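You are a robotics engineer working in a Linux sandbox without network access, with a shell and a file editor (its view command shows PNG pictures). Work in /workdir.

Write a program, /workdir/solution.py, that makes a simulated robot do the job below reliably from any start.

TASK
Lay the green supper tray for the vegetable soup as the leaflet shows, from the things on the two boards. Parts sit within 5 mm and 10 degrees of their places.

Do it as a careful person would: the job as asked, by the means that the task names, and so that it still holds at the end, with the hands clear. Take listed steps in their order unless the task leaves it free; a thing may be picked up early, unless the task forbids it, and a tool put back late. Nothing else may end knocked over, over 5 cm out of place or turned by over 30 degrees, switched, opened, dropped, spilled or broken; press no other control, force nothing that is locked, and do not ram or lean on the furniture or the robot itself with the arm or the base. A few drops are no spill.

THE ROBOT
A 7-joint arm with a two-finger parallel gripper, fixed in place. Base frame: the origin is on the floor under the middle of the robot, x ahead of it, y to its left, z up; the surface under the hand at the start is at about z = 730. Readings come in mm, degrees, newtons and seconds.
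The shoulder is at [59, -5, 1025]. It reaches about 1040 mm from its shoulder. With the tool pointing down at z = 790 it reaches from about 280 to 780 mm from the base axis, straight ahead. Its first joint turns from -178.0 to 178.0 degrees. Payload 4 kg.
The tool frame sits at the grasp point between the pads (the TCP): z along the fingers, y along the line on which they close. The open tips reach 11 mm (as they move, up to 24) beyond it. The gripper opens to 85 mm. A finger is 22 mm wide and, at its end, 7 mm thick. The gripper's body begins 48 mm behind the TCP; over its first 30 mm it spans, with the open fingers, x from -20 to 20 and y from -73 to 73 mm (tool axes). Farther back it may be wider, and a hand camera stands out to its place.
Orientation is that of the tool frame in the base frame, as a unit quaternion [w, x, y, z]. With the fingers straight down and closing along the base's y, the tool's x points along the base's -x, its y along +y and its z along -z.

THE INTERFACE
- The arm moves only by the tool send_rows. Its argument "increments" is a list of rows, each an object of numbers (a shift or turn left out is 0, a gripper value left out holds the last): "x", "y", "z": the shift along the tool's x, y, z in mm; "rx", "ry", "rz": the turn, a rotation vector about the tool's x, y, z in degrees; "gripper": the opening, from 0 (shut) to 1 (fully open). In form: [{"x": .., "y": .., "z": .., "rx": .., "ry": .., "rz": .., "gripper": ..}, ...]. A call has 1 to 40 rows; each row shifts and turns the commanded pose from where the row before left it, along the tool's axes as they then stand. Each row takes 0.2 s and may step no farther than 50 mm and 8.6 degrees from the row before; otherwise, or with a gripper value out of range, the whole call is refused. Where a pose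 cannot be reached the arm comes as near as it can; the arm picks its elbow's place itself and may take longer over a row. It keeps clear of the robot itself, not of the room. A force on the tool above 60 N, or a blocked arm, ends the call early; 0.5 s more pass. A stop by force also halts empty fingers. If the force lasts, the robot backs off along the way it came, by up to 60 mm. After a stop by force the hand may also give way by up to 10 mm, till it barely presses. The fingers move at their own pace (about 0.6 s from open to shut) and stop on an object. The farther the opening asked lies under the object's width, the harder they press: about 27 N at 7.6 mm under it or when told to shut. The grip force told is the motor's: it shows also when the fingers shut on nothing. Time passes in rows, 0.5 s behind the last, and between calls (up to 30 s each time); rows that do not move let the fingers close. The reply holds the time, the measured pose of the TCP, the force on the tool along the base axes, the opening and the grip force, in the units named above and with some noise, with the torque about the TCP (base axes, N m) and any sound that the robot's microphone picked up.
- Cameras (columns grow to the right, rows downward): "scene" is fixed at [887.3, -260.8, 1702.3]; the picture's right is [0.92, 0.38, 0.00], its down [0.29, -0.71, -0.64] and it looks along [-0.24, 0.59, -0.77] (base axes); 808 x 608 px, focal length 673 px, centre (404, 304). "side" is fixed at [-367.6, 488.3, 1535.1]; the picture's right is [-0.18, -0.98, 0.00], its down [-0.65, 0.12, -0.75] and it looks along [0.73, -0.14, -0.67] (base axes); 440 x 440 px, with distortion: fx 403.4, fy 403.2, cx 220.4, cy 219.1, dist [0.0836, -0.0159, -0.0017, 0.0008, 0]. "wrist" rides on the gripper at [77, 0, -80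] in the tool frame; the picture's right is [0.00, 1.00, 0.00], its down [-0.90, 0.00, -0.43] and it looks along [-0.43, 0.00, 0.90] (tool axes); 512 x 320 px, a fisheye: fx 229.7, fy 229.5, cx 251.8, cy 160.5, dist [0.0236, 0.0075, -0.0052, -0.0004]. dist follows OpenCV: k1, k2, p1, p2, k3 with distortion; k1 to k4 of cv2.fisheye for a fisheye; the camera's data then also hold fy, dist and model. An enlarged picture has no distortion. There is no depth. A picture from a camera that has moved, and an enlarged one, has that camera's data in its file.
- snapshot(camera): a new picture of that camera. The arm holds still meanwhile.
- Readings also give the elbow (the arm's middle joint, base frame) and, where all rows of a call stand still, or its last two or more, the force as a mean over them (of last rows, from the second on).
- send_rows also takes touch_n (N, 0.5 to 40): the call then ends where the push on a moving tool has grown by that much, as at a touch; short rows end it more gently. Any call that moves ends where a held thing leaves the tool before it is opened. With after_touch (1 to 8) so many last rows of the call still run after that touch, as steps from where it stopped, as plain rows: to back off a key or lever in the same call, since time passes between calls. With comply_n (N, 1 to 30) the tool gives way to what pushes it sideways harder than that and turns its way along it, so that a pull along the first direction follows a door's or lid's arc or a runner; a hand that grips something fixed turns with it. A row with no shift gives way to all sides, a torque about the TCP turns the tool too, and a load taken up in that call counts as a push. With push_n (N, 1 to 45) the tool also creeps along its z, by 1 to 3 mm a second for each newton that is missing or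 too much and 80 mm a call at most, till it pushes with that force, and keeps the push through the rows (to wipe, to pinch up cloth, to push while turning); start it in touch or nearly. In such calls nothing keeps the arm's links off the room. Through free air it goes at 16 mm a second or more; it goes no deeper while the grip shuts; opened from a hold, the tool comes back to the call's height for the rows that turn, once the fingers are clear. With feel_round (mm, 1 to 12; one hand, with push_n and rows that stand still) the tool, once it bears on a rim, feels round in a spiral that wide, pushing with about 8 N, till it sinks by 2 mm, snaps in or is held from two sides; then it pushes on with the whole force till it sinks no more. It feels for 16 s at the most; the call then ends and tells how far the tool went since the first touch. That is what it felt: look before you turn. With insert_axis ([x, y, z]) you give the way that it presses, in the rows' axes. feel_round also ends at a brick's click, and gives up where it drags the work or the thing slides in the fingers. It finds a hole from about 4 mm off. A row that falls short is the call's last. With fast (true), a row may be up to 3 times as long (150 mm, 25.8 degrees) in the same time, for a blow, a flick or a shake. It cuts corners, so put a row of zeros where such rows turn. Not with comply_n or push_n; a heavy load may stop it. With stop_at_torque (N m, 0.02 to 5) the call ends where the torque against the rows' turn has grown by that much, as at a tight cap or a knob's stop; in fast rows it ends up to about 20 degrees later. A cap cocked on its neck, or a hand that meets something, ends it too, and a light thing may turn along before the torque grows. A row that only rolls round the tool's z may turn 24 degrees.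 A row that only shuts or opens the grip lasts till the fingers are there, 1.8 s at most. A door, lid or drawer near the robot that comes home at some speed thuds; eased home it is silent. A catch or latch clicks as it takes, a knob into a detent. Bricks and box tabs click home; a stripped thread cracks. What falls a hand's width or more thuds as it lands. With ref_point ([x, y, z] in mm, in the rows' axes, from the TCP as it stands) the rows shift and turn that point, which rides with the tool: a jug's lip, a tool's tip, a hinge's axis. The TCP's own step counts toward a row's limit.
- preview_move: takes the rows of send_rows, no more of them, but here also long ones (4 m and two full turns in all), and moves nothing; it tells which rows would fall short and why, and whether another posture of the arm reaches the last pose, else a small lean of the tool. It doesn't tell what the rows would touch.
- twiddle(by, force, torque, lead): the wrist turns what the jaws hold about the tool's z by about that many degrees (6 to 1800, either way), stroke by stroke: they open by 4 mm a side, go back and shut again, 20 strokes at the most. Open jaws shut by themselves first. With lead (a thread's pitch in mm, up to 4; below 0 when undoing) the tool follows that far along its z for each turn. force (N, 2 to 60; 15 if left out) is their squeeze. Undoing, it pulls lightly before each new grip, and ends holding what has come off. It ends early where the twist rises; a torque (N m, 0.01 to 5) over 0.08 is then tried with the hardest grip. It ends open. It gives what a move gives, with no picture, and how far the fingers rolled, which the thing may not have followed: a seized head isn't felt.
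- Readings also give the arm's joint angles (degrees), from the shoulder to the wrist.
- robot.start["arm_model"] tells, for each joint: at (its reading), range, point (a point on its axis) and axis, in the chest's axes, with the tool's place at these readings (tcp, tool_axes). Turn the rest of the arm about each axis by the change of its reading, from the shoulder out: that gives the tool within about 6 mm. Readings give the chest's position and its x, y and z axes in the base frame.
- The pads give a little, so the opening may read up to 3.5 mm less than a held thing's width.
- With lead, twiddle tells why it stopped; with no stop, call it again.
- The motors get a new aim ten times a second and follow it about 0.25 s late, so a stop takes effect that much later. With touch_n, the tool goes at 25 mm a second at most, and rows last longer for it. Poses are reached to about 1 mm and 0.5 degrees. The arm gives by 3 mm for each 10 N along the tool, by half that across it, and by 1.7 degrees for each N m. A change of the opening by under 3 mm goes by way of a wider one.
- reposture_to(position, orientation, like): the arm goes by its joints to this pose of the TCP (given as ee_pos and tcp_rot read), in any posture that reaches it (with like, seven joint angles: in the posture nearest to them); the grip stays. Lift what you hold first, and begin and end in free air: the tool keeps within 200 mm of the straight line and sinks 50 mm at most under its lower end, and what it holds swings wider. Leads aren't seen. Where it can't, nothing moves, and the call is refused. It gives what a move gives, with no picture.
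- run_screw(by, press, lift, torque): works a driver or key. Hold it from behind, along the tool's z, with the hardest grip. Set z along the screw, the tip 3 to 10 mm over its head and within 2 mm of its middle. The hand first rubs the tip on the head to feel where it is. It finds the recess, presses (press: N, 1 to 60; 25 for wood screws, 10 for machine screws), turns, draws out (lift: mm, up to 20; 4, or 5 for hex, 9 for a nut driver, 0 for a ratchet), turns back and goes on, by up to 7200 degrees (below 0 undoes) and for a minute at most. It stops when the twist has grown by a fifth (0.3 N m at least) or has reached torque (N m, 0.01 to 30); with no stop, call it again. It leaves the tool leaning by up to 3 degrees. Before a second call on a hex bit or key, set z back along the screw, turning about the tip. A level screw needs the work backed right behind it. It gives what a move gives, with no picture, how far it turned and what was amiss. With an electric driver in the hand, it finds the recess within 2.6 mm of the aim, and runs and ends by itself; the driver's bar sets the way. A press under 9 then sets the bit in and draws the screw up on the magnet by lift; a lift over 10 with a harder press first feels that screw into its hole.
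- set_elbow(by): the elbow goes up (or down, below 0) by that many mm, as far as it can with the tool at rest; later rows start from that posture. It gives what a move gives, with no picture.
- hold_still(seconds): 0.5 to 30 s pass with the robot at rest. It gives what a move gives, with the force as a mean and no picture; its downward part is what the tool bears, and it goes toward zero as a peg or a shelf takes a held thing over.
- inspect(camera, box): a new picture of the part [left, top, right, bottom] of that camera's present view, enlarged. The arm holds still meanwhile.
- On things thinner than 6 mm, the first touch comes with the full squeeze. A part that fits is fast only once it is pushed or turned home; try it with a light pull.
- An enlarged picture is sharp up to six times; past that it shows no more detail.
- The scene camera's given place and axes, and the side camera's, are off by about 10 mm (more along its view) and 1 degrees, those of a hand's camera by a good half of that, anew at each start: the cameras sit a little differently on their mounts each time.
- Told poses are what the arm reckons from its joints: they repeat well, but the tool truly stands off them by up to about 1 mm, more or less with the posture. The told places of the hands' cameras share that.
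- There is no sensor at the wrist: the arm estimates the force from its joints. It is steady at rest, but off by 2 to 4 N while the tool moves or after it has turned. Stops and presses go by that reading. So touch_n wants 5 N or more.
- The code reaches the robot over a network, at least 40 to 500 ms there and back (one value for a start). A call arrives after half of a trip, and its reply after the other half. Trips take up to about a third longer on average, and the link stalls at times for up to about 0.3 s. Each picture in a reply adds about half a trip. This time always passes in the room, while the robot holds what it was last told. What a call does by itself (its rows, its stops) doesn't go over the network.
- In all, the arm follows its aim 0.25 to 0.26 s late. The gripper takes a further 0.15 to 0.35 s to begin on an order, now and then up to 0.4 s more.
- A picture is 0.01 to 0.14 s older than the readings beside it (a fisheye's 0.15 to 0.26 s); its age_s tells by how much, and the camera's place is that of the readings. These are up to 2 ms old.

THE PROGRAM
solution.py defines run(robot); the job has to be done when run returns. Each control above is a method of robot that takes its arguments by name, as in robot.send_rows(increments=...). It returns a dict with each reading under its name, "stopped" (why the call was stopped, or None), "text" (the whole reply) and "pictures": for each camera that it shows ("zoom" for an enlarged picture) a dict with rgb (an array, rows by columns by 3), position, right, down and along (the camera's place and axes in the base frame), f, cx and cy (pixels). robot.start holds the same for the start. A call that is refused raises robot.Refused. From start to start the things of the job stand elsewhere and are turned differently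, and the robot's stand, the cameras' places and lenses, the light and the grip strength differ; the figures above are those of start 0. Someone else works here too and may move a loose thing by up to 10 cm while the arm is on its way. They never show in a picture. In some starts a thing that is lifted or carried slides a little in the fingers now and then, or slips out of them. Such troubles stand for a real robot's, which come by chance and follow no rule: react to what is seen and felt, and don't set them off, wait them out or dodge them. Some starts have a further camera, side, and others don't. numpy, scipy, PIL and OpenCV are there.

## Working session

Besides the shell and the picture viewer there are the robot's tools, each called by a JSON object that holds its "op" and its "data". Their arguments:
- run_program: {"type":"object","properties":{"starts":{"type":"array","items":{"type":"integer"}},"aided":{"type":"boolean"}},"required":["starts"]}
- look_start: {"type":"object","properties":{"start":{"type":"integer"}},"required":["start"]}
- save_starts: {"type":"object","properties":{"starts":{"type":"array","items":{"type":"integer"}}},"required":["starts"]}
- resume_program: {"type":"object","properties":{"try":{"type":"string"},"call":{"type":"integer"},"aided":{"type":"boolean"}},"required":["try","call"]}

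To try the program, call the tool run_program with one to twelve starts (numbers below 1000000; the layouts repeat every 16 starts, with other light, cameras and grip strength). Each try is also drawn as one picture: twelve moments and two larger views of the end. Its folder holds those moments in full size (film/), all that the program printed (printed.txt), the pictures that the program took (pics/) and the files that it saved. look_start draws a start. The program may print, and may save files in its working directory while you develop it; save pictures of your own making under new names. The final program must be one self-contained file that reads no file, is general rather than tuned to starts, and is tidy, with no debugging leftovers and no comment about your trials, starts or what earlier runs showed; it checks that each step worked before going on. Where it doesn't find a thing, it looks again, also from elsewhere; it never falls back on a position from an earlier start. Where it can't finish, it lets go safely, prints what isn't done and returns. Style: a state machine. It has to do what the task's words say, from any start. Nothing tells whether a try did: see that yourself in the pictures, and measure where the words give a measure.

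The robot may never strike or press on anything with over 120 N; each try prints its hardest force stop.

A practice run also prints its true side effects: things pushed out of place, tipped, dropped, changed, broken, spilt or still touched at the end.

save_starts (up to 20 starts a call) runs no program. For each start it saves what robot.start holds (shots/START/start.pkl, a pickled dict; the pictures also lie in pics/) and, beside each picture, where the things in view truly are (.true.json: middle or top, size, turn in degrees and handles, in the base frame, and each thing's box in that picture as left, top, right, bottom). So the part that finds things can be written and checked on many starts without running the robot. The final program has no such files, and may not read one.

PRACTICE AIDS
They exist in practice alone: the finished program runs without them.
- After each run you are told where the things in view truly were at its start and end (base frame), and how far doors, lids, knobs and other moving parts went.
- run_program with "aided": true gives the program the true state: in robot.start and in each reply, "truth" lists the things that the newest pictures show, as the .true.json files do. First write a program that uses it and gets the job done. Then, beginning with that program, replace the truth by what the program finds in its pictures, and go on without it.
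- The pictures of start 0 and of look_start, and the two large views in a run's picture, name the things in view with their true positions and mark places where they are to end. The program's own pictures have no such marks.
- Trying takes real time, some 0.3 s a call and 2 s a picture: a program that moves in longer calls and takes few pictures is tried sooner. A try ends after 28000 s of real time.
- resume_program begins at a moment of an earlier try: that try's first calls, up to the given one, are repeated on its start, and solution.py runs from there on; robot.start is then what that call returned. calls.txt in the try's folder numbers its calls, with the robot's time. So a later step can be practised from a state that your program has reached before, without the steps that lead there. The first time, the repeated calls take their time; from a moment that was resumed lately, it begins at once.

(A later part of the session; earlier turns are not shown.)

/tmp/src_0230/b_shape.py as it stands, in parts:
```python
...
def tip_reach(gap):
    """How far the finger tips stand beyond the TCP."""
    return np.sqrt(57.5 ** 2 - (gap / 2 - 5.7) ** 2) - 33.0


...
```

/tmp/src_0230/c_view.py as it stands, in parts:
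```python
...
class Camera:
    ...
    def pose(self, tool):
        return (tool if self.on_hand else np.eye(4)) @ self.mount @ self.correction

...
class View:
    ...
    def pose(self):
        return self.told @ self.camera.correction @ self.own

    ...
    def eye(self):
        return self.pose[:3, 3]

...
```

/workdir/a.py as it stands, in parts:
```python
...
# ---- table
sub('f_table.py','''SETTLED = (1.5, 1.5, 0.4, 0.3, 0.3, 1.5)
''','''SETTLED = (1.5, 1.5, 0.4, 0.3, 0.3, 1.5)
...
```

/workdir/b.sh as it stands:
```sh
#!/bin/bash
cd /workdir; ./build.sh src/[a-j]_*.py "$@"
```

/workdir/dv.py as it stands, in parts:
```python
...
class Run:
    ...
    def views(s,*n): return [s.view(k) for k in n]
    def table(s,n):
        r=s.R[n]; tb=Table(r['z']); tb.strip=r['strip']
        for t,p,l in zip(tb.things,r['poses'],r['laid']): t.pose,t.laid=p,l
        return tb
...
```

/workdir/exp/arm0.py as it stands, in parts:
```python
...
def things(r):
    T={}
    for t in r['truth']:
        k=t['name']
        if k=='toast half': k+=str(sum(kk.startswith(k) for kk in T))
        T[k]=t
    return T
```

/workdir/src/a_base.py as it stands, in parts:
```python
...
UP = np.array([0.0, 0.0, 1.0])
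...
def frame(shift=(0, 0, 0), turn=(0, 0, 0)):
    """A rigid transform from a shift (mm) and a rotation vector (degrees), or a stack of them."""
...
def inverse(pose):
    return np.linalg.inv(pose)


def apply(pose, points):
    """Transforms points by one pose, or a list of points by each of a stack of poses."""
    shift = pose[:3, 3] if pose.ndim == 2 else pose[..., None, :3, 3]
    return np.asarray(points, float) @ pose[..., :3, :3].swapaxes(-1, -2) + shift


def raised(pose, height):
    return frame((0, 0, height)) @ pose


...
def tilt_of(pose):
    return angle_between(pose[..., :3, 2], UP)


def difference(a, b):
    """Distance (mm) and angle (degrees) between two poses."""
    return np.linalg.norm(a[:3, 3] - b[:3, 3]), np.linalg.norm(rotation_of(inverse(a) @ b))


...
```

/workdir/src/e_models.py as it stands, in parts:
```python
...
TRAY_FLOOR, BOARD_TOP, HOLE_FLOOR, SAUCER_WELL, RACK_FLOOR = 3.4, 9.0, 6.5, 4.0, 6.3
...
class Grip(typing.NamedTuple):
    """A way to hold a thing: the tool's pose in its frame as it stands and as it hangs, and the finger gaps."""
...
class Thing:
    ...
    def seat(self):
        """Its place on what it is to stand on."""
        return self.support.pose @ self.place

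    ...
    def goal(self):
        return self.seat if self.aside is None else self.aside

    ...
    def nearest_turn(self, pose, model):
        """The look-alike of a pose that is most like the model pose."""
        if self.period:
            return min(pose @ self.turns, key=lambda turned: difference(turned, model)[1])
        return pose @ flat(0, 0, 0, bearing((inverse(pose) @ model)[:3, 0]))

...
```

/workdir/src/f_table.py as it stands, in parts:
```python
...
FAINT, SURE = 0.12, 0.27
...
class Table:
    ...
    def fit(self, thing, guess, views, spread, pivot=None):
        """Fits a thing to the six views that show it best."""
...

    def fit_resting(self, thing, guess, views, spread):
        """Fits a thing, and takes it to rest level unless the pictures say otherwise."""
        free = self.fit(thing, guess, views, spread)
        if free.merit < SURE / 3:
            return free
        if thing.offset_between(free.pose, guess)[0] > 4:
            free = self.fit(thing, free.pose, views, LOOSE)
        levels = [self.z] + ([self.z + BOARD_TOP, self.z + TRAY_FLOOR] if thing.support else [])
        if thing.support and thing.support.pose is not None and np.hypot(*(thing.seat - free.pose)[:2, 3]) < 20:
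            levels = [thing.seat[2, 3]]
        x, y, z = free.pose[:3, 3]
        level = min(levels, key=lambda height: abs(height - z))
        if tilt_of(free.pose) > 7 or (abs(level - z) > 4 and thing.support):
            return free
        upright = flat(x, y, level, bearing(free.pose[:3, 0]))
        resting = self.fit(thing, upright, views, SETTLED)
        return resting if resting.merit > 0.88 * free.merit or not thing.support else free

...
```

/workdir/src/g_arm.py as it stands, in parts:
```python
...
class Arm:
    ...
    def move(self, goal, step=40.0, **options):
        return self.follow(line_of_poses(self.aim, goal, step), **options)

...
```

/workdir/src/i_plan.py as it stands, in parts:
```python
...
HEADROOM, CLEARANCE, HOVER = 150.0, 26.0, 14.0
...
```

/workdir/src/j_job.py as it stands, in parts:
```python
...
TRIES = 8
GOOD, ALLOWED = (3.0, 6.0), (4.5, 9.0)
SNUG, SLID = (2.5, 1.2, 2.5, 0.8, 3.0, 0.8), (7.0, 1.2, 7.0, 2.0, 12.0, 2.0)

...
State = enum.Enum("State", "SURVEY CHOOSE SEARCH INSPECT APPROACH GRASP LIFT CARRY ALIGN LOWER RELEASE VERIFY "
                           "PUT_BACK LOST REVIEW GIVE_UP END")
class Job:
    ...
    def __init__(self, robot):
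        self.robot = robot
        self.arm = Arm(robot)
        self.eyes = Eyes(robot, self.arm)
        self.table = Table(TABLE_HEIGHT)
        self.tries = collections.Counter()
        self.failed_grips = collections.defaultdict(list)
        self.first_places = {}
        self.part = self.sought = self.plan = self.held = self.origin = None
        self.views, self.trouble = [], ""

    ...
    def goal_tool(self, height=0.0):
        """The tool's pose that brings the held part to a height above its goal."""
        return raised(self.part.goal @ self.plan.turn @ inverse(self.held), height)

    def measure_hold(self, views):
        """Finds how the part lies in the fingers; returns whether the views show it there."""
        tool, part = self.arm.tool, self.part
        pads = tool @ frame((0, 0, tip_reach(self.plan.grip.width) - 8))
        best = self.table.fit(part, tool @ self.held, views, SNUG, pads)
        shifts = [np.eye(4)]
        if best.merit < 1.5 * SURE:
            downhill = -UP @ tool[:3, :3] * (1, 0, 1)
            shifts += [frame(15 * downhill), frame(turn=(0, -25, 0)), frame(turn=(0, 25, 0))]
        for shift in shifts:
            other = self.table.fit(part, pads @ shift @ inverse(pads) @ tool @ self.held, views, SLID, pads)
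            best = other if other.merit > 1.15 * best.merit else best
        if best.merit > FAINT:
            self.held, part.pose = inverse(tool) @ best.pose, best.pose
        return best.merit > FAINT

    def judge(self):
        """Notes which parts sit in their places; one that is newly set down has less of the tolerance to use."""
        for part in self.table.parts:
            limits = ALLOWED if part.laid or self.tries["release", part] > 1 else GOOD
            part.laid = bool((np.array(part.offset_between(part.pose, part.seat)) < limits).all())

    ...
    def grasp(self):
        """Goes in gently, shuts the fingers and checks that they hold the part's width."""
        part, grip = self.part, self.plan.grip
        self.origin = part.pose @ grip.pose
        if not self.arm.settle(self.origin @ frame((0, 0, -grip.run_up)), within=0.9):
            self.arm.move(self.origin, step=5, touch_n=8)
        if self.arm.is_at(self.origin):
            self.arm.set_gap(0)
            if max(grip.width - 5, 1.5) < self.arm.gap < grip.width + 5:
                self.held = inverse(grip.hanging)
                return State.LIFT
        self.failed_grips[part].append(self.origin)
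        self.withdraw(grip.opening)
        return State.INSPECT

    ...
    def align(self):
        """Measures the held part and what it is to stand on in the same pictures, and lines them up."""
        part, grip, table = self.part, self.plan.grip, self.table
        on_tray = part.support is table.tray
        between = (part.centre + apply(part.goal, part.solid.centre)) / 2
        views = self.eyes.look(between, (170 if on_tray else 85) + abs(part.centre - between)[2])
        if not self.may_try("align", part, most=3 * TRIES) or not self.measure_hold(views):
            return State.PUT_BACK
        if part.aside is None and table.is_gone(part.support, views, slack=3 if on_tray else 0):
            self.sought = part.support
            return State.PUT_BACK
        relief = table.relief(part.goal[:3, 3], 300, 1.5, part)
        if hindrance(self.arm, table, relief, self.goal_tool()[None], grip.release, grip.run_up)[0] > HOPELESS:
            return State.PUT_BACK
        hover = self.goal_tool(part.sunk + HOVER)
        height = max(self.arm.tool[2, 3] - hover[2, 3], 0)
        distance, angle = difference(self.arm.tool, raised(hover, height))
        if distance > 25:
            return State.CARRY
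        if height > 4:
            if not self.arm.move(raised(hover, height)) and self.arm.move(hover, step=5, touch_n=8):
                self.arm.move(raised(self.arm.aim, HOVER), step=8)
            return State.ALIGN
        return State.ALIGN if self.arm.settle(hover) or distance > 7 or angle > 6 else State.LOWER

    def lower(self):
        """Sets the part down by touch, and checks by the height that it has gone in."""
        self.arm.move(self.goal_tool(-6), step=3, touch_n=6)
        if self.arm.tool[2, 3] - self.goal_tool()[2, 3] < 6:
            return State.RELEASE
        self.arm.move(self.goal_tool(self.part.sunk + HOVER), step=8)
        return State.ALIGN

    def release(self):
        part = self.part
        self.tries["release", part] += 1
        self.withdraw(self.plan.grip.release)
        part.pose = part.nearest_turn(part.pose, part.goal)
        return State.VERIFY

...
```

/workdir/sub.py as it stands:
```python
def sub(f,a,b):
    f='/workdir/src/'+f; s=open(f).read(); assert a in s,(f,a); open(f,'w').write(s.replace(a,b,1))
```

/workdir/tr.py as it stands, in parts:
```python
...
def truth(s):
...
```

```bash
cd /workdir; sed -n 232,312p runs/014_start7/log.txt | grep -v "pic \|f 1 " | cut -c1-215; echo; awk '/^INSPECT saucer/{p=1} /^INSPECT bowl/{p=0} p' runs/014_start7/log.txt | grep "=> inspect\|=> lift\|=> align\|touch_n\|=> verify\|gap 10" | cut -c1-215
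```

```text
    f 2 t144.1 z 48 err [ 0.1 -0.1  0.3] [-0.1 -0.   0. ] F [-1.1, -0.3, 0.5] gap 30.8 j [-16 -10  41  53]   
  => grasp LIFT cpu 0.0  
LIFT pepper pot t144.1
    f 6 t146.1 z 93 err [-0.2 -0.  -0.1] [-0.2 -0.1 -0. ] F [0.2, -1.4, 0.4] gap 30.8 j [-16 -10  45  51]   
      fit pepper pot 2.5 3 sup 0.60 fill 0.67 seen 1.6 moved [ 0.2  1.9 -0.5] [1.1 0.2 0. ]
      fit pepper pot 7.0 3 sup 0.61 fill 0.68 seen 1.6 moved [ 0.1  2.1 -0.7] [1.9 0.5 0.3]
  => lift CARRY cpu 0.2 hold change [ 1.2 -0.9  1.2] [0.7 0.8 0.4] support  TRUE err [0.  1.5 0.3] yaw 0.0 tilt 0
CARRY pepper pot t146.1
    f 15 t151.1 z 139 err [ 0.5 -1.9  1.3] [ 0.   0.1 -0.3] F [1.7, -2.0, 1.2] gap 30.8 j [-33  -5  56  93]   
  => carry ALIGN cpu 0.0  
ALIGN pepper pot t153.0
      fit pepper pot 2.5 3 sup 0.49 fill 0.56 seen 1.9 moved [-0.2  0.6  0.4] [2.2 0.2 0.1]
      fit pepper pot 7.0 3 sup 0.49 fill 0.57 seen 1.9 moved [-0.2  0.7  0.4] [ 2.3 -0.1  0.3]
      fit cruet block 1.5 3 sup 0.71 fill 0.67 seen 2.2 moved [ 0.1 -0.   0.2] [ 0.1 -0.   0. ]
      fit cruet block 3.0 3 sup 0.71 fill 0.68 seen 2.2 moved [ 0.4 -0.2  0.9] [ 0.2 -0.2  0. ]
      fit cruet block 1.5 3 sup 0.70 fill 0.67 seen 2.2 moved [-0.3  0.1  0.3] [ 0.1 -0.1  0. ]
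    f 10 t158.2 z 91 err [-0.2  0.1 -1.1] [-0.1  0.   0.1] F [0.2, 0.7, 0.4] gap 30.8 j [ -3 -30  56 111] {'touch_n': 8}  
  => align ALIGN cpu 0.4 hold change [ 2.  -1.   1.2] [0.4 2.9 0.2] support TRUE err [-0.3  0.8 -0.2] yaw -0.4 tilt 0 TRUE err [-1.4  1.8  0.8] yaw 0.0 tilt 2
ALIGN pepper pot t158.2
      fit pepper pot 2.5 3 sup 0.45 fill 0.51 seen 1.9 moved [-0.   0.7  0.3] [0.9 0.5 0. ]
      fit pepper pot 7.0 3 sup 0.45 fill 0.50 seen 1.9 moved [ 0.6 -0.1  0.9] [-1.7 -1.4 -0.1]
      fit cruet block 1.5 3 sup 0.69 fill 0.62 seen 1.9 moved [-0.2 -0.   0.4] [ 0.1 -0.   0. ]
      fit cruet block 3.0 3 sup 0.69 fill 0.63 seen 1.8 moved [ 0.1 -0.2  1.2] [ 0.3 -0.2  0. ]
      fit cruet block 1.5 3 sup 0.68 fill 0.62 seen 1.9 moved [-0.4  0.2  0.5] [ 0.1 -0.1  0. ]
  => align LOWER cpu 0.4 hold change [ 2.7 -0.8  1.3] [0.5 3.9 0.3] support TRUE err [-0.5  0.8 -0. ] yaw -0.3 tilt 0 TRUE err [-1.3  1.8  0.2] yaw 0.0 tilt 4
LOWER pepper pot t161.5
    f 13 t163.7 z 78 err [ 0.5 -0.1 24.7] [-0.1  0.   0. ] F [-1.8, -0.4, -0.1] gap 30.8 j [ -3 -30  54 111] {'touch_n': 6} stopped in row 7: the force on the tool changed by as much as was aske 
    f 2 t164.9 z 92 err [-0.1  0.2  0.4] [ 0.5 -0.1 -0.2] F [-0.7, -1.1, -0.9] gap 30.8 j [ -3 -29  56 110]   
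  => lower ALIGN cpu 0.0  
ALIGN pepper pot t164.9
      fit pepper pot 2.5 3 sup 0.41 fill 0.52 seen 2.0 moved [-0.9  2.4 -2.6] [-1.9 -0.5 -0. ]
      fit pepper pot 7.0 3 sup 0.43 fill 0.50 seen 2.0 moved [-0.1 -0.4 -0.6] [-1.1  0.3  0. ]
      fit cruet block 1.5 3 sup 0.68 fill 0.62 seen 1.9 moved [0.3 0.  0.2] [ 0.1 -0.1  0. ]
      fit cruet block 3.0 3 sup 0.68 fill 0.62 seen 1.9 moved [ 0.5 -0.1  0.7] [ 0.2 -0.2 -0. ]
      fit cruet block 1.5 3 sup 0.68 fill 0.62 seen 1.9 moved [-0.3  0.1  0.4] [ 0.1 -0.1  0. ]
  => align LOWER cpu 0.3 hold change [ 3.9 -1.   4.8] [0.6 2.  0.3] support TRUE err [-0.3 -0.1 -0.2] yaw -0.3 tilt 0 TRUE err [-2.5  4.5 -2.1] yaw 0.0 tilt 5
LOWER pepper pot t168.1
    f 14 t170.4 z 78 err [ 0.1 -0.2 23.1] [0.1 0.2 0.2] F [0.8, 0.4, 1.5] gap 30.8 j [ -5 -30  55 113] {'touch_n': 6} stopped in row 8: the force on the tool changed by as much as was aske 
    f 2 t171.5 z 94 err [0.1 0.1 0.4] [ 0.2 -0.3 -0.3] F [0.7, 0.5, -0.3] gap 30.8 j [ -4 -30  57 112]   
  => lower ALIGN cpu 0.0  
ALIGN pepper pot t171.5
      fit pepper pot 2.5 3 sup 0.45 fill 0.50 seen 1.9 moved [ 0.9 -3.1  1.8] [-1.5 -0.9  0.1]
      fit pepper pot 7.0 3 sup 0.45 fill 0.50 seen 1.9 moved [ 1.  -3.1  2. ] [-1.3 -1.3 -0.1]
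      fit cruet block 1.5 3 sup 0.70 fill 0.62 seen 1.9 moved [-0.5  0.3  0.3] [ 0.1 -0.   0. ]
      fit cruet block 3.0 3 sup 0.71 fill 0.62 seen 1.9 moved [-0.4  0.2  0.8] [ 0.3 -0.2  0. ]
      fit cruet block 1.5 3 sup 0.70 fill 0.62 seen 1.9 moved [-0.3  0.1  0.4] [ 0.1 -0.   0. ]
  => align LOWER cpu 0.4 hold change [ 1.8 -1.   1.7] [0.2 0.4 0.1] support TRUE err [-0.9  0.3 -0.2] yaw -0.3 tilt 0 TRUE err [-1.2  0.9  1.2] yaw 0.0 tilt 3
LOWER pepper pot t173.8
    f 14 t177.5 z 59 err [-0.   0.2  5.8] [-0.1 -0.2 -0.2] F [-1.2, 0.5, 0.7] gap 30.8 j [ -6 -31  53 114] {'touch_n': 6} stopped in row 14: the force on the tool changed by as much as was ask 
  => lower RELEASE cpu 0.0  
RELEASE pepper pot t177.5
    f 2 t179.1 z 59 err [0. 0. 0.] [ 0.  0. -0.] F [-0.9, 0.6, -0.1] gap 39.5 j [ -6 -31  53 114]   
    f 6 t181.0 z 107 err [ 0.  -1.3  0.3] [-0.1  0.   0.1] F [0.1, 0.5, -2.5] gap 39.5 j [ -6 -29  59 113]   
  => release VERIFY cpu 0.0  
VERIFY pepper pot t181.0
    f 6 t183.0 z 234 err [-0.1 -1.4 -1. ] [-0.4  0.4  0.1] F [-0.4, 1.2, -1.3] gap 84.8 j [  1 -11  72 107]   
      fit tray 3.0 3 sup 0.57 fill 0.90 seen 2.4 moved [-0.4  0.9  0.4] [0.1 0.  0. ]

  => inspect APPROACH cpu 0.8 cost 1.9 lean 36 strain 0.0 at [-506.    43.8    5.5] tilt 10 grip [53.5 -0.  13.2] TRUE err [-0.3  0.6 -1.1] yaw 0.0 tilt 10
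    f 7 t278.5 z 48 err [-1.   0.3 -0.2] [-0.  -0.1 -0.1] F [0.9, 1.3, 0.2] gap 12.0 j [ -4 -50  42  27] {'touch_n': 8}  
  => lift CARRY cpu 0.3 hold change [-0.2  0.3  2.4] [-1.4  0.  -0. ] support  TRUE err [-3.2  1.1 -1.8] yaw 0.0 tilt 23
    f 6 t292.4 z 44 err [ 0.  -0.1 -0.4] [ 0.   0.  -0.1] F [-1.5, 0.6, -0.2] gap 3.5 j [  0 -45  83  63] {'touch_n': 8}  
  => align ALIGN cpu 0.3 hold change [0.2 1.5 4.3] [-2.3 -0.3  0.4] support TRUE err [ 0.1  1.  -0.3] yaw 0.4 tilt 0 TRUE err [-3.1  3.3 -1.1] yaw 0.0 tilt 0
  => align LOWER cpu 0.3 hold change [0.1 0.9 4.8] [-2.5 -0.3  0.5] support TRUE err [ 0.1  1.  -0.3] yaw 0.4 tilt 0 TRUE err [-3.3  3.6 -0.6] yaw -0.0 tilt 1
    f 7 t296.4 z 29 err [ 0.1 -0.8  5.8] [ 0.2 -0.2  0.1] F [-0.8, -0.4, 0.8] gap 3.5 j [  0 -45  83  64] {'touch_n': 6} stopped in row 7: the force on the tool changed by as much as was aske 
    f 2 t297.8 z 29 err [-0.3  0.5  0. ] [-0.   0.4  0.2] F [-0.3, -0.4, 1.0] gap 10.0 j [  0 -45  82  64]   
    f 4 t299.3 z 46 err [ 0.2 -0.1  1.1] [-0.1  0.4  0.1] F [-1.3, -0.2, 0.3] gap 10.0 j [  0 -43  86  62]   
  => verify CHOOSE cpu 0.6 offset [4.5 0.6] [ 4.3 -0.6  0.7] TRUE err [ 0.2  1.  -0.8] yaw -0.0 tilt 0
  => inspect APPROACH cpu 1.0 cost 1.2 lean 47 strain 0.0 at [-69.8 -46.1   3.6] tilt 1 grip [ 50.3 -18.3  13.2] TRUE err [ 0.4  0.  -0.8] yaw -0.0 tilt 0
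    f 7 t318.6 z 34 err [-0.1  0.8 -0.2] [ 0.2 -0.2  0.1] F [0.0, -0.7, -1.0] gap 11.5 j [  3 -50  64  63] {'touch_n': 8}  
  => lift CARRY cpu 0.2 hold change [-0.3  1.   4.1] [-1.  -0.3  0.5] support  TRUE err [-1.8  2.8 -2.2] yaw -0.0 tilt 13
    f 7 t327.4 z 46 err [-0.7 -0.  -0. ] [ 0.1 -0.1  0.2] F [-0.1, -0.7, 0.5] gap 4.0 j [  0 -45  82  63] {'touch_n': 8}  
  => align ALIGN cpu 0.2 hold change [-1.3  1.5  5.2] [-1.3 -0.3  0.4] support TRUE err [ 0.2  1.3 -0.2] yaw 0.4 tilt 0 TRUE err [-3.9  3.4 -1.6] yaw -0.0 tilt 1
  => align LOWER cpu 0.3 hold change [-1.1  1.9  5.4] [-1.4 -0.1  0.2] support TRUE err [ 0.2  1.3 -0.2] yaw 0.4 tilt 0 TRUE err [-3.2  3.6 -1.8] yaw 0.0 tilt 1
    f 7 t332.3 z 30 err [0.6 0.2 3.9] [ 0.4 -0.1 -0.2] F [1.6, 1.0, 1.0] gap 4.0 j [  0 -44  82  63] {'touch_n': 6} stopped in row 7: the force on the tool changed by as much as was aske 
    f 2 t333.8 z 30 err [-0.1  0.   0. ] [-0.5 -0.1  0. ] F [1.6, 0.1, 0.4] gap 10.0 j [  0 -44  82  63]   
    f 4 t335.3 z 47 err [-0.2 -0.   0.7] [-0.5  0.   0.1] F [1.2, 1.0, 0.3] gap 10.0 j [  1 -43  86  61]   
  => verify CHOOSE cpu 0.7 offset [3.8 0.6] [3.5 0.8 0.7] TRUE err [-0.3  0.4 -0.6] yaw -0.0 tilt 0
  => inspect APPROACH cpu 1.9 cost 9.6 lean 49 strain 0.0 at [-72.5 -44.7   3. ] tilt 1 grip [-41.  -34.4  13.2] TRUE err [-1.5  0.9 -1.3] yaw -0.0 tilt 0
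    f 7 t652.2 z 34 err [ 0.7 -0.9  0.3] [-0.   0.2 -0. ] F [-0.4, 1.1, 0.4] gap 12.5 j [  8  58  48 -51] {'touch_n': 8}  
  => lift CARRY cpu 0.3 hold change [ 1.4 -0.3  0. ] [0.2 0.5 0.7] support  TRUE err [ 0.1 -0.2  0.4] yaw -0.0 tilt 12
    f 15 t664.8 z 43 err [-0.6 -0.1 -0.5] [ 0.1 -0.1 -0.1] F [0.1, -0.6, 0.3] gap 4.0 j [ 10  58  58 -62] {'touch_n': 8}  
  => align ALIGN cpu 0.4 hold change [ 2.  -2.3 -0.5] [1.  0.6 0.6] support TRUE err [ 0.1  1.4 -0.4] yaw 0.5 tilt 0 TRUE err [-1.4  1.  -0.3] yaw -0.0 tilt 0
  => align LOWER cpu 0.4 hold change [ 1.8 -1.2 -0.4] [1.  0.7 0.7] support TRUE err [ 0.1  1.4 -0.4] yaw 0.5 tilt 0 TRUE err [-0.9  1.1 -0.8] yaw -0.0 tilt 1
    f 7 t670.3 z 30 err [-0.9  0.5  7.6] [-0.3 -0.  -0.2] F [-0.3, 0.7, 0.8] gap 4.0 j [ 10  58  58 -62] {'touch_n': 6} stopped in row 7: the force on the tool changed by as much as was aske 
    f 4 t673.2 z 46 err [-0.3  0.2 -0. ] [ 0.2 -0.1 -0. ] F [0.4, 0.0, -0.9] gap 10.0 j [  8  55  62 -60]   
  => verify CHOOSE cpu 0.8 offset [0.9 0.8] [-0.2  0.1  0.9] TRUE err [-0.8  0.6 -1. ] yaw 0.0 tilt 0
```

```bash
cd /workdir
cat > hold_eval.py <<'E'
from dv import *
NAMES = {'tray': 'green supper tray', 'saucer': 'yellow saucer', 'bowl': 'yellow bowl', 'spoon': 'yellow spoon', 'toast': 'toast half'}
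def groups(r,states):
    n=0
    while n<len(r.R):
        m=n+1
        while m<len(r.R) and r.R[m]['cam']!='wrist' and r.R[m]['state']==r.R[n]['state']: m+=1
        if r.R[n]['state'] in states: yield list(range(n,m))
        n=m
def true_c(r,ns,t,c):
    L=[u for n in ns for u in (r.R[n]['truth'] or []) if u['name']==NAMES.get(t.name,t.name) and 'centre' in u]
    return np.array(min(L,key=lambda u:np.linalg.norm(u['centre']-c))['centre']) if L else None
WID={'cruet block':54,'salt pot':31,'pepper pot':31,'olive oil cruet':36,'almond oil cruet':36,'saucer':4,'bowl':4,'toast rack':53,'toast':11,'spoon':14}
def cases(runs):
    for d in runs:
        r=Run(d); nominal=None; old=d<'014'
        for ns in groups(r,('lift','align','approach')):
            R=r.R[ns[0]]
            if R['state']=='approach': nominal=None; continue
            if nominal is None: nominal=R['held']
            tb=r.table(ns[0]); p=tb.things[R['part']]
            if old and p.name=='saucer': continue
            tool=R['tool']; tc=true_c(r,ns,p,apply(tool@nominal,p.solid.centre))
            if tc is not None: yield d,ns,R['state'],r.views(*ns),tb,p,tool,nominal,tc
if __name__=='__main__':
    spreads=eval(sys.argv[1]); out=collections.defaultdict(list)
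    for d,ns,st,V,tb,p,tool,nom,tc in cases(sys.argv[2:]):
        pads=tool@frame((0,0,tip_reach(WID[p.name])-8)); row=[np.r_[(apply(tool@nom,p.solid.centre)-tc)@tool[:3,:3],0,0]]
        for sp in spreads:
            s=tb.fit(p,tool@nom,V,sp,pads); h=p.nearest_turn(inverse(tool)@s.pose,nom)
            row.append(np.r_[(apply(s.pose,p.solid.centre)-tc)@tool[:3,:3],difference(h,nom)[1],s.merit])
        out[p.name].append(row)
    np.set_printoptions(precision=2)
    for k,v in out.items():
        v=np.array(v); print(k[:8].ljust(8),len(v),' | '.join(' '.join(f'{m:4.1f}~{s:.1f}' for m,s in zip(v[:,i,:3].mean(0),v[:,i,:3].std(0)))+(f' a{v[:,i,3].mean():.1f} m{v[:,i,4].mean():.2f}/{v[:,i,4].min():.2f}' if i else '') for i in range(v.shape[1])))
E
python3 hold_eval.py "[(2.5,1.2,2.5,.8,3,.8),(1,.5,1,.4,.6,.4),(.4,.3,.4,.2,.3,.2)]" 012_start4 013_start7 013_start14 014_start0 014_start7
```

```text
cruet bl 9  0.3~0.5  0.2~0.4 -0.3~0.4 |  0.1~0.4 -0.0~0.3 -0.2~0.2 a0.3 m0.72/0.65 |  0.1~0.4 -0.0~0.3 -0.2~0.2 a0.2 m0.72/0.65 |  0.2~0.4  0.0~0.3 -0.3~0.3 a0.2 m0.72/0.64
salt pot 9  0.1~0.4 -0.2~0.2 -0.2~0.8 |  0.4~0.4 -0.2~0.5 -0.5~0.7 a0.8 m0.57/0.47 |  0.3~0.4 -0.2~0.4 -0.4~0.7 a0.4 m0.56/0.47 |  0.2~0.4 -0.2~0.3 -0.3~0.7 a0.2 m0.56/0.47
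pepper p 11  0.1~0.8  0.0~0.2 -0.2~0.8 |  0.8~0.7 -0.4~0.5  0.3~0.5 a1.3 m0.47/0.41 |  0.6~0.5 -0.3~0.4  0.1~0.4 a0.3 m0.47/0.41 |  0.4~0.5 -0.2~0.3 -0.0~0.6 a0.1 m0.45/0.38
olive oi 9  0.1~0.5 -0.1~0.4  0.1~0.6 | -0.1~0.5 -0.3~0.4  0.8~0.4 a0.3 m0.41/0.22 | -0.1~0.5 -0.3~0.3  0.6~0.4 a0.2 m0.40/0.22 |  0.1~0.5 -0.2~0.3  0.3~0.5 a0.1 m0.40/0.23
almond o 9 -0.3~0.2  0.2~0.3  0.1~0.8 | -0.1~0.3 -0.1~0.3  0.4~0.5 a0.3 m0.44/0.42 | -0.1~0.3 -0.0~0.2  0.3~0.5 a0.2 m0.44/0.42 | -0.2~0.2  0.0~0.2  0.2~0.6 a0.1 m0.44/0.42
bowl     15  0.2~0.4  0.1~0.6  0.4~0.6 | -0.1~0.4 -0.3~0.6 -0.0~0.5 a0.9 m0.52/0.46 | -0.1~0.4 -0.2~0.5  0.0~0.5 a0.7 m0.50/0.44 | -0.0~0.4 -0.1~0.5  0.1~0.5 a0.3 m0.48/0.40
toast ra 8 -0.5~0.5 -0.4~0.4  0.5~0.5 | -0.4~0.4 -0.3~0.3 -0.3~0.4 a0.3 m0.53/0.48 | -0.4~0.3 -0.4~0.3 -0.1~0.3 a0.2 m0.53/0.48 | -0.5~0.3 -0.4~0.3  0.2~0.3 a0.1 m0.52/0.47
toast    27  0.1~0.8  0.1~0.4  0.1~0.6 |  0.2~0.8 -0.2~0.4  0.1~0.6 a0.6 m0.52/0.40 |  0.2~0.7 -0.1~0.3  0.1~0.5 a0.3 m0.52/0.40 |  0.2~0.8 -0.0~0.3  0.1~0.5 a0.2 m0.51/0.39
spoon    7 -1.1~0.6  0.0~0.2 -2.4~0.6 | -1.6~0.6 -0.1~0.5 -3.4~0.6 a1.1 m0.60/0.51 | -1.5~0.6 -0.0~0.4 -3.4~0.5 a0.7 m0.59/0.51 | -1.3~0.5 -0.1~0.3 -3.0~0.5 a0.4 m0.58/0.49
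saucer   12 -0.6~0.7 -0.6~1.9 -0.4~0.6 | -0.4~0.6 -0.5~0.6  1.6~1.7 a1.4 m0.45/0.29 | -0.4~0.3 -0.4~0.5  0.5~0.7 a1.1 m0.46/0.26 | -0.3~0.6 -0.8~1.6 -0.2~0.5 a0.4 m0.37/0.16
```

```bash
cd /workdir; python3 - <<'E'
from sub import sub
sub('j_job.py','SNUG, SLID = (2.5, 1.2, 2.5, 0.8, 3.0, 0.8), (7.0, 1.2, 7.0, 2.0, 12.0, 2.0)','''SNUG, SLID = (0.8, 0.5, 0.8, 0.5, 0.6, 0.4), (6.0, 0.8, 6.0, 1.0, 10.0, 1.0)
NUDGES = np.array([(0, 0, 0), (0, 0, 0), (1.4, 0, 0), (-1.4, 0, 0), (0, 1.4, 0), (0, -1.4, 0)])''')
s=open('src/j_job.py').read(); i=s.index('    def measure_hold'); j=s.index('    def judge')
s=s[:i]+'''    def measure_hold(self, views):
        """Finds how the part lies in the fingers, as gripped or slid; returns whether the views show it there."""
        tool, part = self.arm.tool, self.part
        pads = tool @ frame((0, 0, tip_reach(self.plan.grip.width) - 8))
        expected = tool @ self.gripped
        best = self.table.fit(part, expected, views, SNUG, pads)
        shifts = [np.eye(4)]
        if best.merit < 1.5 * SURE:
            downhill = -UP @ tool[:3, :3] * (1, 0, 1)
            shifts += [frame(15 * downhill), frame(turn=(0, -25, 0)), frame(turn=(0, 25, 0))]
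        for shift in shifts:
            other = self.table.fit(part, pads @ shift @ inverse(pads) @ expected, views, SLID, pads)
            if other.merit > max(1.2 * best.merit, FAINT):
                best, self.gripped = other, inverse(tool) @ other.pose
        if best.merit > FAINT:
            self.held, part.pose = inverse(tool) @ best.pose, best.pose
        return best.merit > FAINT

'''+s[j:]
open('src/j_job.py','w').write(s)
sub('j_job.py','self.plan = self.held = self.origin = None','self.plan = self.gripped = self.held = self.origin = None')
sub('j_job.py','self.held = inverse(grip.hanging)\n','self.gripped = self.held = inverse(grip.hanging)\n')
sub('j_job.py','''        return raised(self.part.goal @ self.plan.turn @ inverse(self.held), height)''','''        nudge = NUDGES[self.tries["miss", self.part] % len(NUDGES)]
        return raised(self.part.goal @ self.plan.turn @ inverse(self.held) @ frame(nudge), height)''')
sub('j_job.py','''        """The tool's pose that brings the held part to a height above its goal."""''','''        """The tool's pose that brings the held part to a height above its goal, nudged where it has missed."""''')
sub('j_job.py','''        self.arm.move(self.goal_tool(self.part.sunk + HOVER), step=8)
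        return State.ALIGN
''','''        self.arm.move(self.goal_tool(self.part.sunk + HOVER), step=8)
        self.tries["miss", self.part] += 1
        return State.ALIGN if self.tries["miss", self.part] % 4 else State.PUT_BACK
''')
sub('j_job.py','most=3 * TRIES','most=4 * TRIES')
sub('j_job.py','''        self.tries["release", part] += 1
''','''        self.tries["release", part] += 1
        self.tries["miss", part] = 0
''')
E
sed -n 1165,1205p runs/014_start7/log.txt | grep "pic\|spoon\|saucer" | cut -c1-150
```

```text
CHOOSE spoon t591.4
REVIEW spoon t591.4
    pic 222 wrist
    pic 223 scene
    pic 224 side
    pic 225 wrist
      fit saucer 3.0 4 sup 0.58 fill 0.66 seen 1.1 moved [ 0.9 -1.5  3. ] [ 0.6  0.4 -0. ]
      fit saucer 1.5 4 sup 0.56 fill 0.66 seen 1.2 moved [-0.3  0.3  0.5] [-0.1  0.1  0.1]
      fit spoon 3.0 4 sup 0.73 fill 0.73 seen 3.6 moved [ 0.5 -1.3  3.6] [1.6 2.1 0.4]
```

```bash
cd /workdir; python3 - <<'E'
from sub import sub
sub('f_table.py','''        levels = [self.z] + ([self.z + BOARD_TOP, self.z + TRAY_FLOOR] if thing.support else [])
        if thing.support and thing.support.pose is not None and np.hypot(*(thing.seat - free.pose)[:2, 3]) < 20:
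            levels = [thing.seat[2, 3]]
        x, y, z = free.pose[:3, 3]
        level = min(levels, key=lambda height: abs(height - z))
        if tilt_of(free.pose) > 7 or (abs(level - z) > 4 and thing.support):
            return free
''','''        x, y, z = free.pose[:3, 3]
        level = min(self.levels(thing, free.pose[:3, 3]), key=lambda height: abs(height - z))
        if tilt_of(free.pose) > 7 or (abs(level - z) > 7 and thing.support):
            return free
''')
sub('f_table.py','''    def fit_resting(self''','''    def levels(self, thing, point):
        """The heights at which a thing may rest near a point."""
        if not thing.support:
            return [self.z]
        if thing.support.pose is not None and np.hypot(*(thing.seat[:3, 3] - point)[:2]) < 20:
            return [thing.seat[2, 3]]
        if (abs(apply(inverse(self.tray.pose), point)) < self.tray.solid.high)[:2].all():
            return [self.z + TRAY_FLOOR]
        return [self.z, self.z + BOARD_TOP]

    def fit_resting(self''')
E
./b.sh exp/devtail.py; (python3 det4.py 16 18 24 25 26 27 > /tmp/d1 & python3 det4.py 28 29 30 31 17 19 > /tmp/d2; wait); cat /tmp/d1 /tmp/d2; python3 plan1.py 24 25 26 27 28 29 30 31
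```

```text
1761 solution.py
16 True [ -0. -14.] -44 1,0 3,0 1,0 1,0 1,0 0,0 1,0 1,0 1,0 1,0 1,0 1,0 1,0 1,0 1,0 [-328, 327] 34
18 True [-10.   0.] -91 1,0 1,0 1,0 1,0 1,0 0,0 1,0 2,0 1,0 1,0 0,0 1,0 1,0 0,0 0,0 [-363, 332] 38
24 True [  1. -17.] -44 1,0 2,0 0,0 0,0 1,0 0,0 0,0 1,0 2,0 1,0 1,0 1,0 0,0 0,0 0,0 [-336, 339] 34
25 True [ 1. -2.] -44 1,0 2,0 1,0 2,0 1,0 3,0 2,0 1,0 2,0 2,0 1,0 1,0 2,0 1,0 0,0 [-344, 347] 34
26 True [-5. 10.] -91 1,0 2,0 0,0 0,0 1,0 0,0 0,0 1,0 0,0 0,0 0,0 0,0 0,0 1,0 1,0 [-339, 324] 29
27 True [-1.  4.] -44 1,0 3,0 1,0 1,0 1,0 2,0 2,0 1,0 0,0 1,0 0,0 2,0 1,0 1,0 1,0 [-334, 332] 36
28 True [-7.  7.] -44 1,0 2,0 0,0 1,0 1,0 1,0 2,0 1,0 1,0 1,0 1,0 0,0 1,0 0,0 1,0 [-346, 324] 36
29 True [-4. 20.] -91 1,0 3,0 1,0 1,0 0,0 1,0 1,0 1,0 1,0 2,0 1,0 1,0 2,0 1,0 1,0 [-330, 319] 36
30 True [0. 2.] -44 1,0 3,0 1,0 0,0 0,0 0,0 0,0 0,0 2,0 1,0 1,0 1,0 1,0 1,0 1,0 [-327, 328] 35
31 True [ 6. -1.] -48 1,0 3,0 1,0 1,0 1,0 1,0 0,0 2,0 1,0 1,0 0,0 1,0 1,0 0,0 2,0 [-337, 354] 33
17 True [-14.  13.] -88 1,0 2,0 1,0 0,0 1,0 1,0 1,0 0,0 1,0 1,0 1,0 1,0 1,0 0,0 0,0 [-378, 334] 32
19 True [ 5. -8.] -46 1,0 2,0 1,0 0,0 1,0 0,0 0,0 1,0 1,0 1,0 1,0 1,0 0,0 1,0 1,0 [-322, 336] 35
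cruet  2.8 L15 s0.1 h110/76|0.6 L15 s0.0 h42/41 |0.7 L12 s0.0 h122/83|2.0 L15 s0.0 h93/66 |2.8 L12 s0.2 h127/85|0.7 L15 s0.0 h95/59 |4.5 L45 s0.5 h70/46 |0.1 L0 s0.0 h59/44  
salt p 0.0 L0 s0.0 h55/54  |0.0 L1 s0.0 h56/54  |0.3 L15 s0.0 h92/65 |0.0 L0 s0.0 h54/53  |0.0 L1 s0.0 h90/57  |1.2 L30 s0.0 h79/54 |0.0 L1 s0.0 h55/53  |1.2 L15 s0.0 h100/63
pepper 0.1 L1 s0.0 h125/83 |1.6 L30 s0.0 h91/57 |0.3 L16 s0.0 h90/53 |1.2 L30 s0.0 h92/65 |0.1 L1 s0.0 h90/61  |0.0 L1 s0.0 h87/60  |1.1 L31 s0.1 h102/76|0.3 L14 s0.0 h90/57 
olive  0.0 L0 s0.0 h95/62  |1.1 L30 s0.2 h108/75|0.0 L0 s0.0 h95/65  |0.2 L15 s0.0 h96/72 |1.1 L30 s0.0 h107/76|0.0 L0 s0.0 h96/63  |0.2 L15 s0.0 h96/61 |0.0 L0 s0.0 h94/60  
almond 0.0 L0 s0.0 h94/60  |0.0 L0 s0.0 h91/58  |0.4 L15 s0.0 h86/55 |0.2 L15 s0.0 h94/59 |0.4 L15 s0.0 h92/73 |0.0 L0 s0.0 h90/58  |0.0 L0 s0.0 h90/53  |0.2 L15 s0.0 h93/56 
saucer 2.1 L46 s0.0 h95/86 |3.6 L40 s0.4 h72/57 |2.6 L43 s0.0 h100/87|2.6 L46 s0.3 h68/57 |1.4 L46 s0.0 h90/62 |2.6 L32 s0.2 h73/57 |3.5 L49 s0.0 h96/87 |2.2 L46 s0.6 h80/64 
bowl   0.0 L10 s0.0 h48/44 |0.0 L10 s0.0 h48/42 |0.1 L10 s0.0 h48/44 |0.2 L10 s0.0 h47/43 |0.4 L10 s0.1 h110/71|0.5 L6 s0.0 h89/56  |0.0 L10 s0.0 h50/46 |0.1 L10 s0.0 h52/45 
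toast  3.8 L0 s0.4 h87/73  |3.2 L0 s0.4 h88/73  |3.6 L0 s0.4 h88/64  |1.2 L0 s0.0 h88/76  |1.9 L0 s0.1 h87/75  |1.9 L0 s0.2 h87/70  |4.2 L0 s0.4 h88/79  |2.7 L0 s0.3 h87/75  
toast  0.5 L0 s0.0 h60/57  |2.0 L15 s0.0 h60/58 |0.8 L15 s0.0 h87/65 |0.4 L0 s0.0 h59/57  |0.4 L0 s0.0 h60/57  |1.8 L45 s0.0 h60/57 |2.1 L30 s0.1 h60/57 |0.6 L0 s0.0 h59/56  
toast  0.3 L0 s0.0 h59/57  |0.8 L15 s0.0 h91/68 |0.6 L0 s0.0 h60/57  |0.5 L15 s0.0 h60/57 |0.8 L15 s0.0 h59/57 |0.4 L0 s0.0 h59/57  |1.6 L15 s0.1 h86/64 |0.3 L15 s0.0 h59/56 
toast  3.0 L15 s0.0 h92/71 |2.6 L15 s0.0 h93/72 |2.3 L15 s0.0 h93/72 |2.6 L15 s0.0 h93/71 |2.5 L15 s0.0 h93/72 |2.7 L15 s0.0 h92/70 |2.9 L15 s0.0 h93/72 |2.7 L15 s0.0 h92/70 
spoon  8.3 L0 s0.3 h87/62  |7.6 L0 s0.2 h87/63  |9.9 L0 s0.3 h87/65  |6.6 L0 s0.0 h87/64  |7.9 L0 s0.2 h86/64  |7.8 L1 s0.3 h87/65  |9.0 L0 s0.6 h87/65  |8.4 L0 s0.1 h86/64  
time   5                   
```

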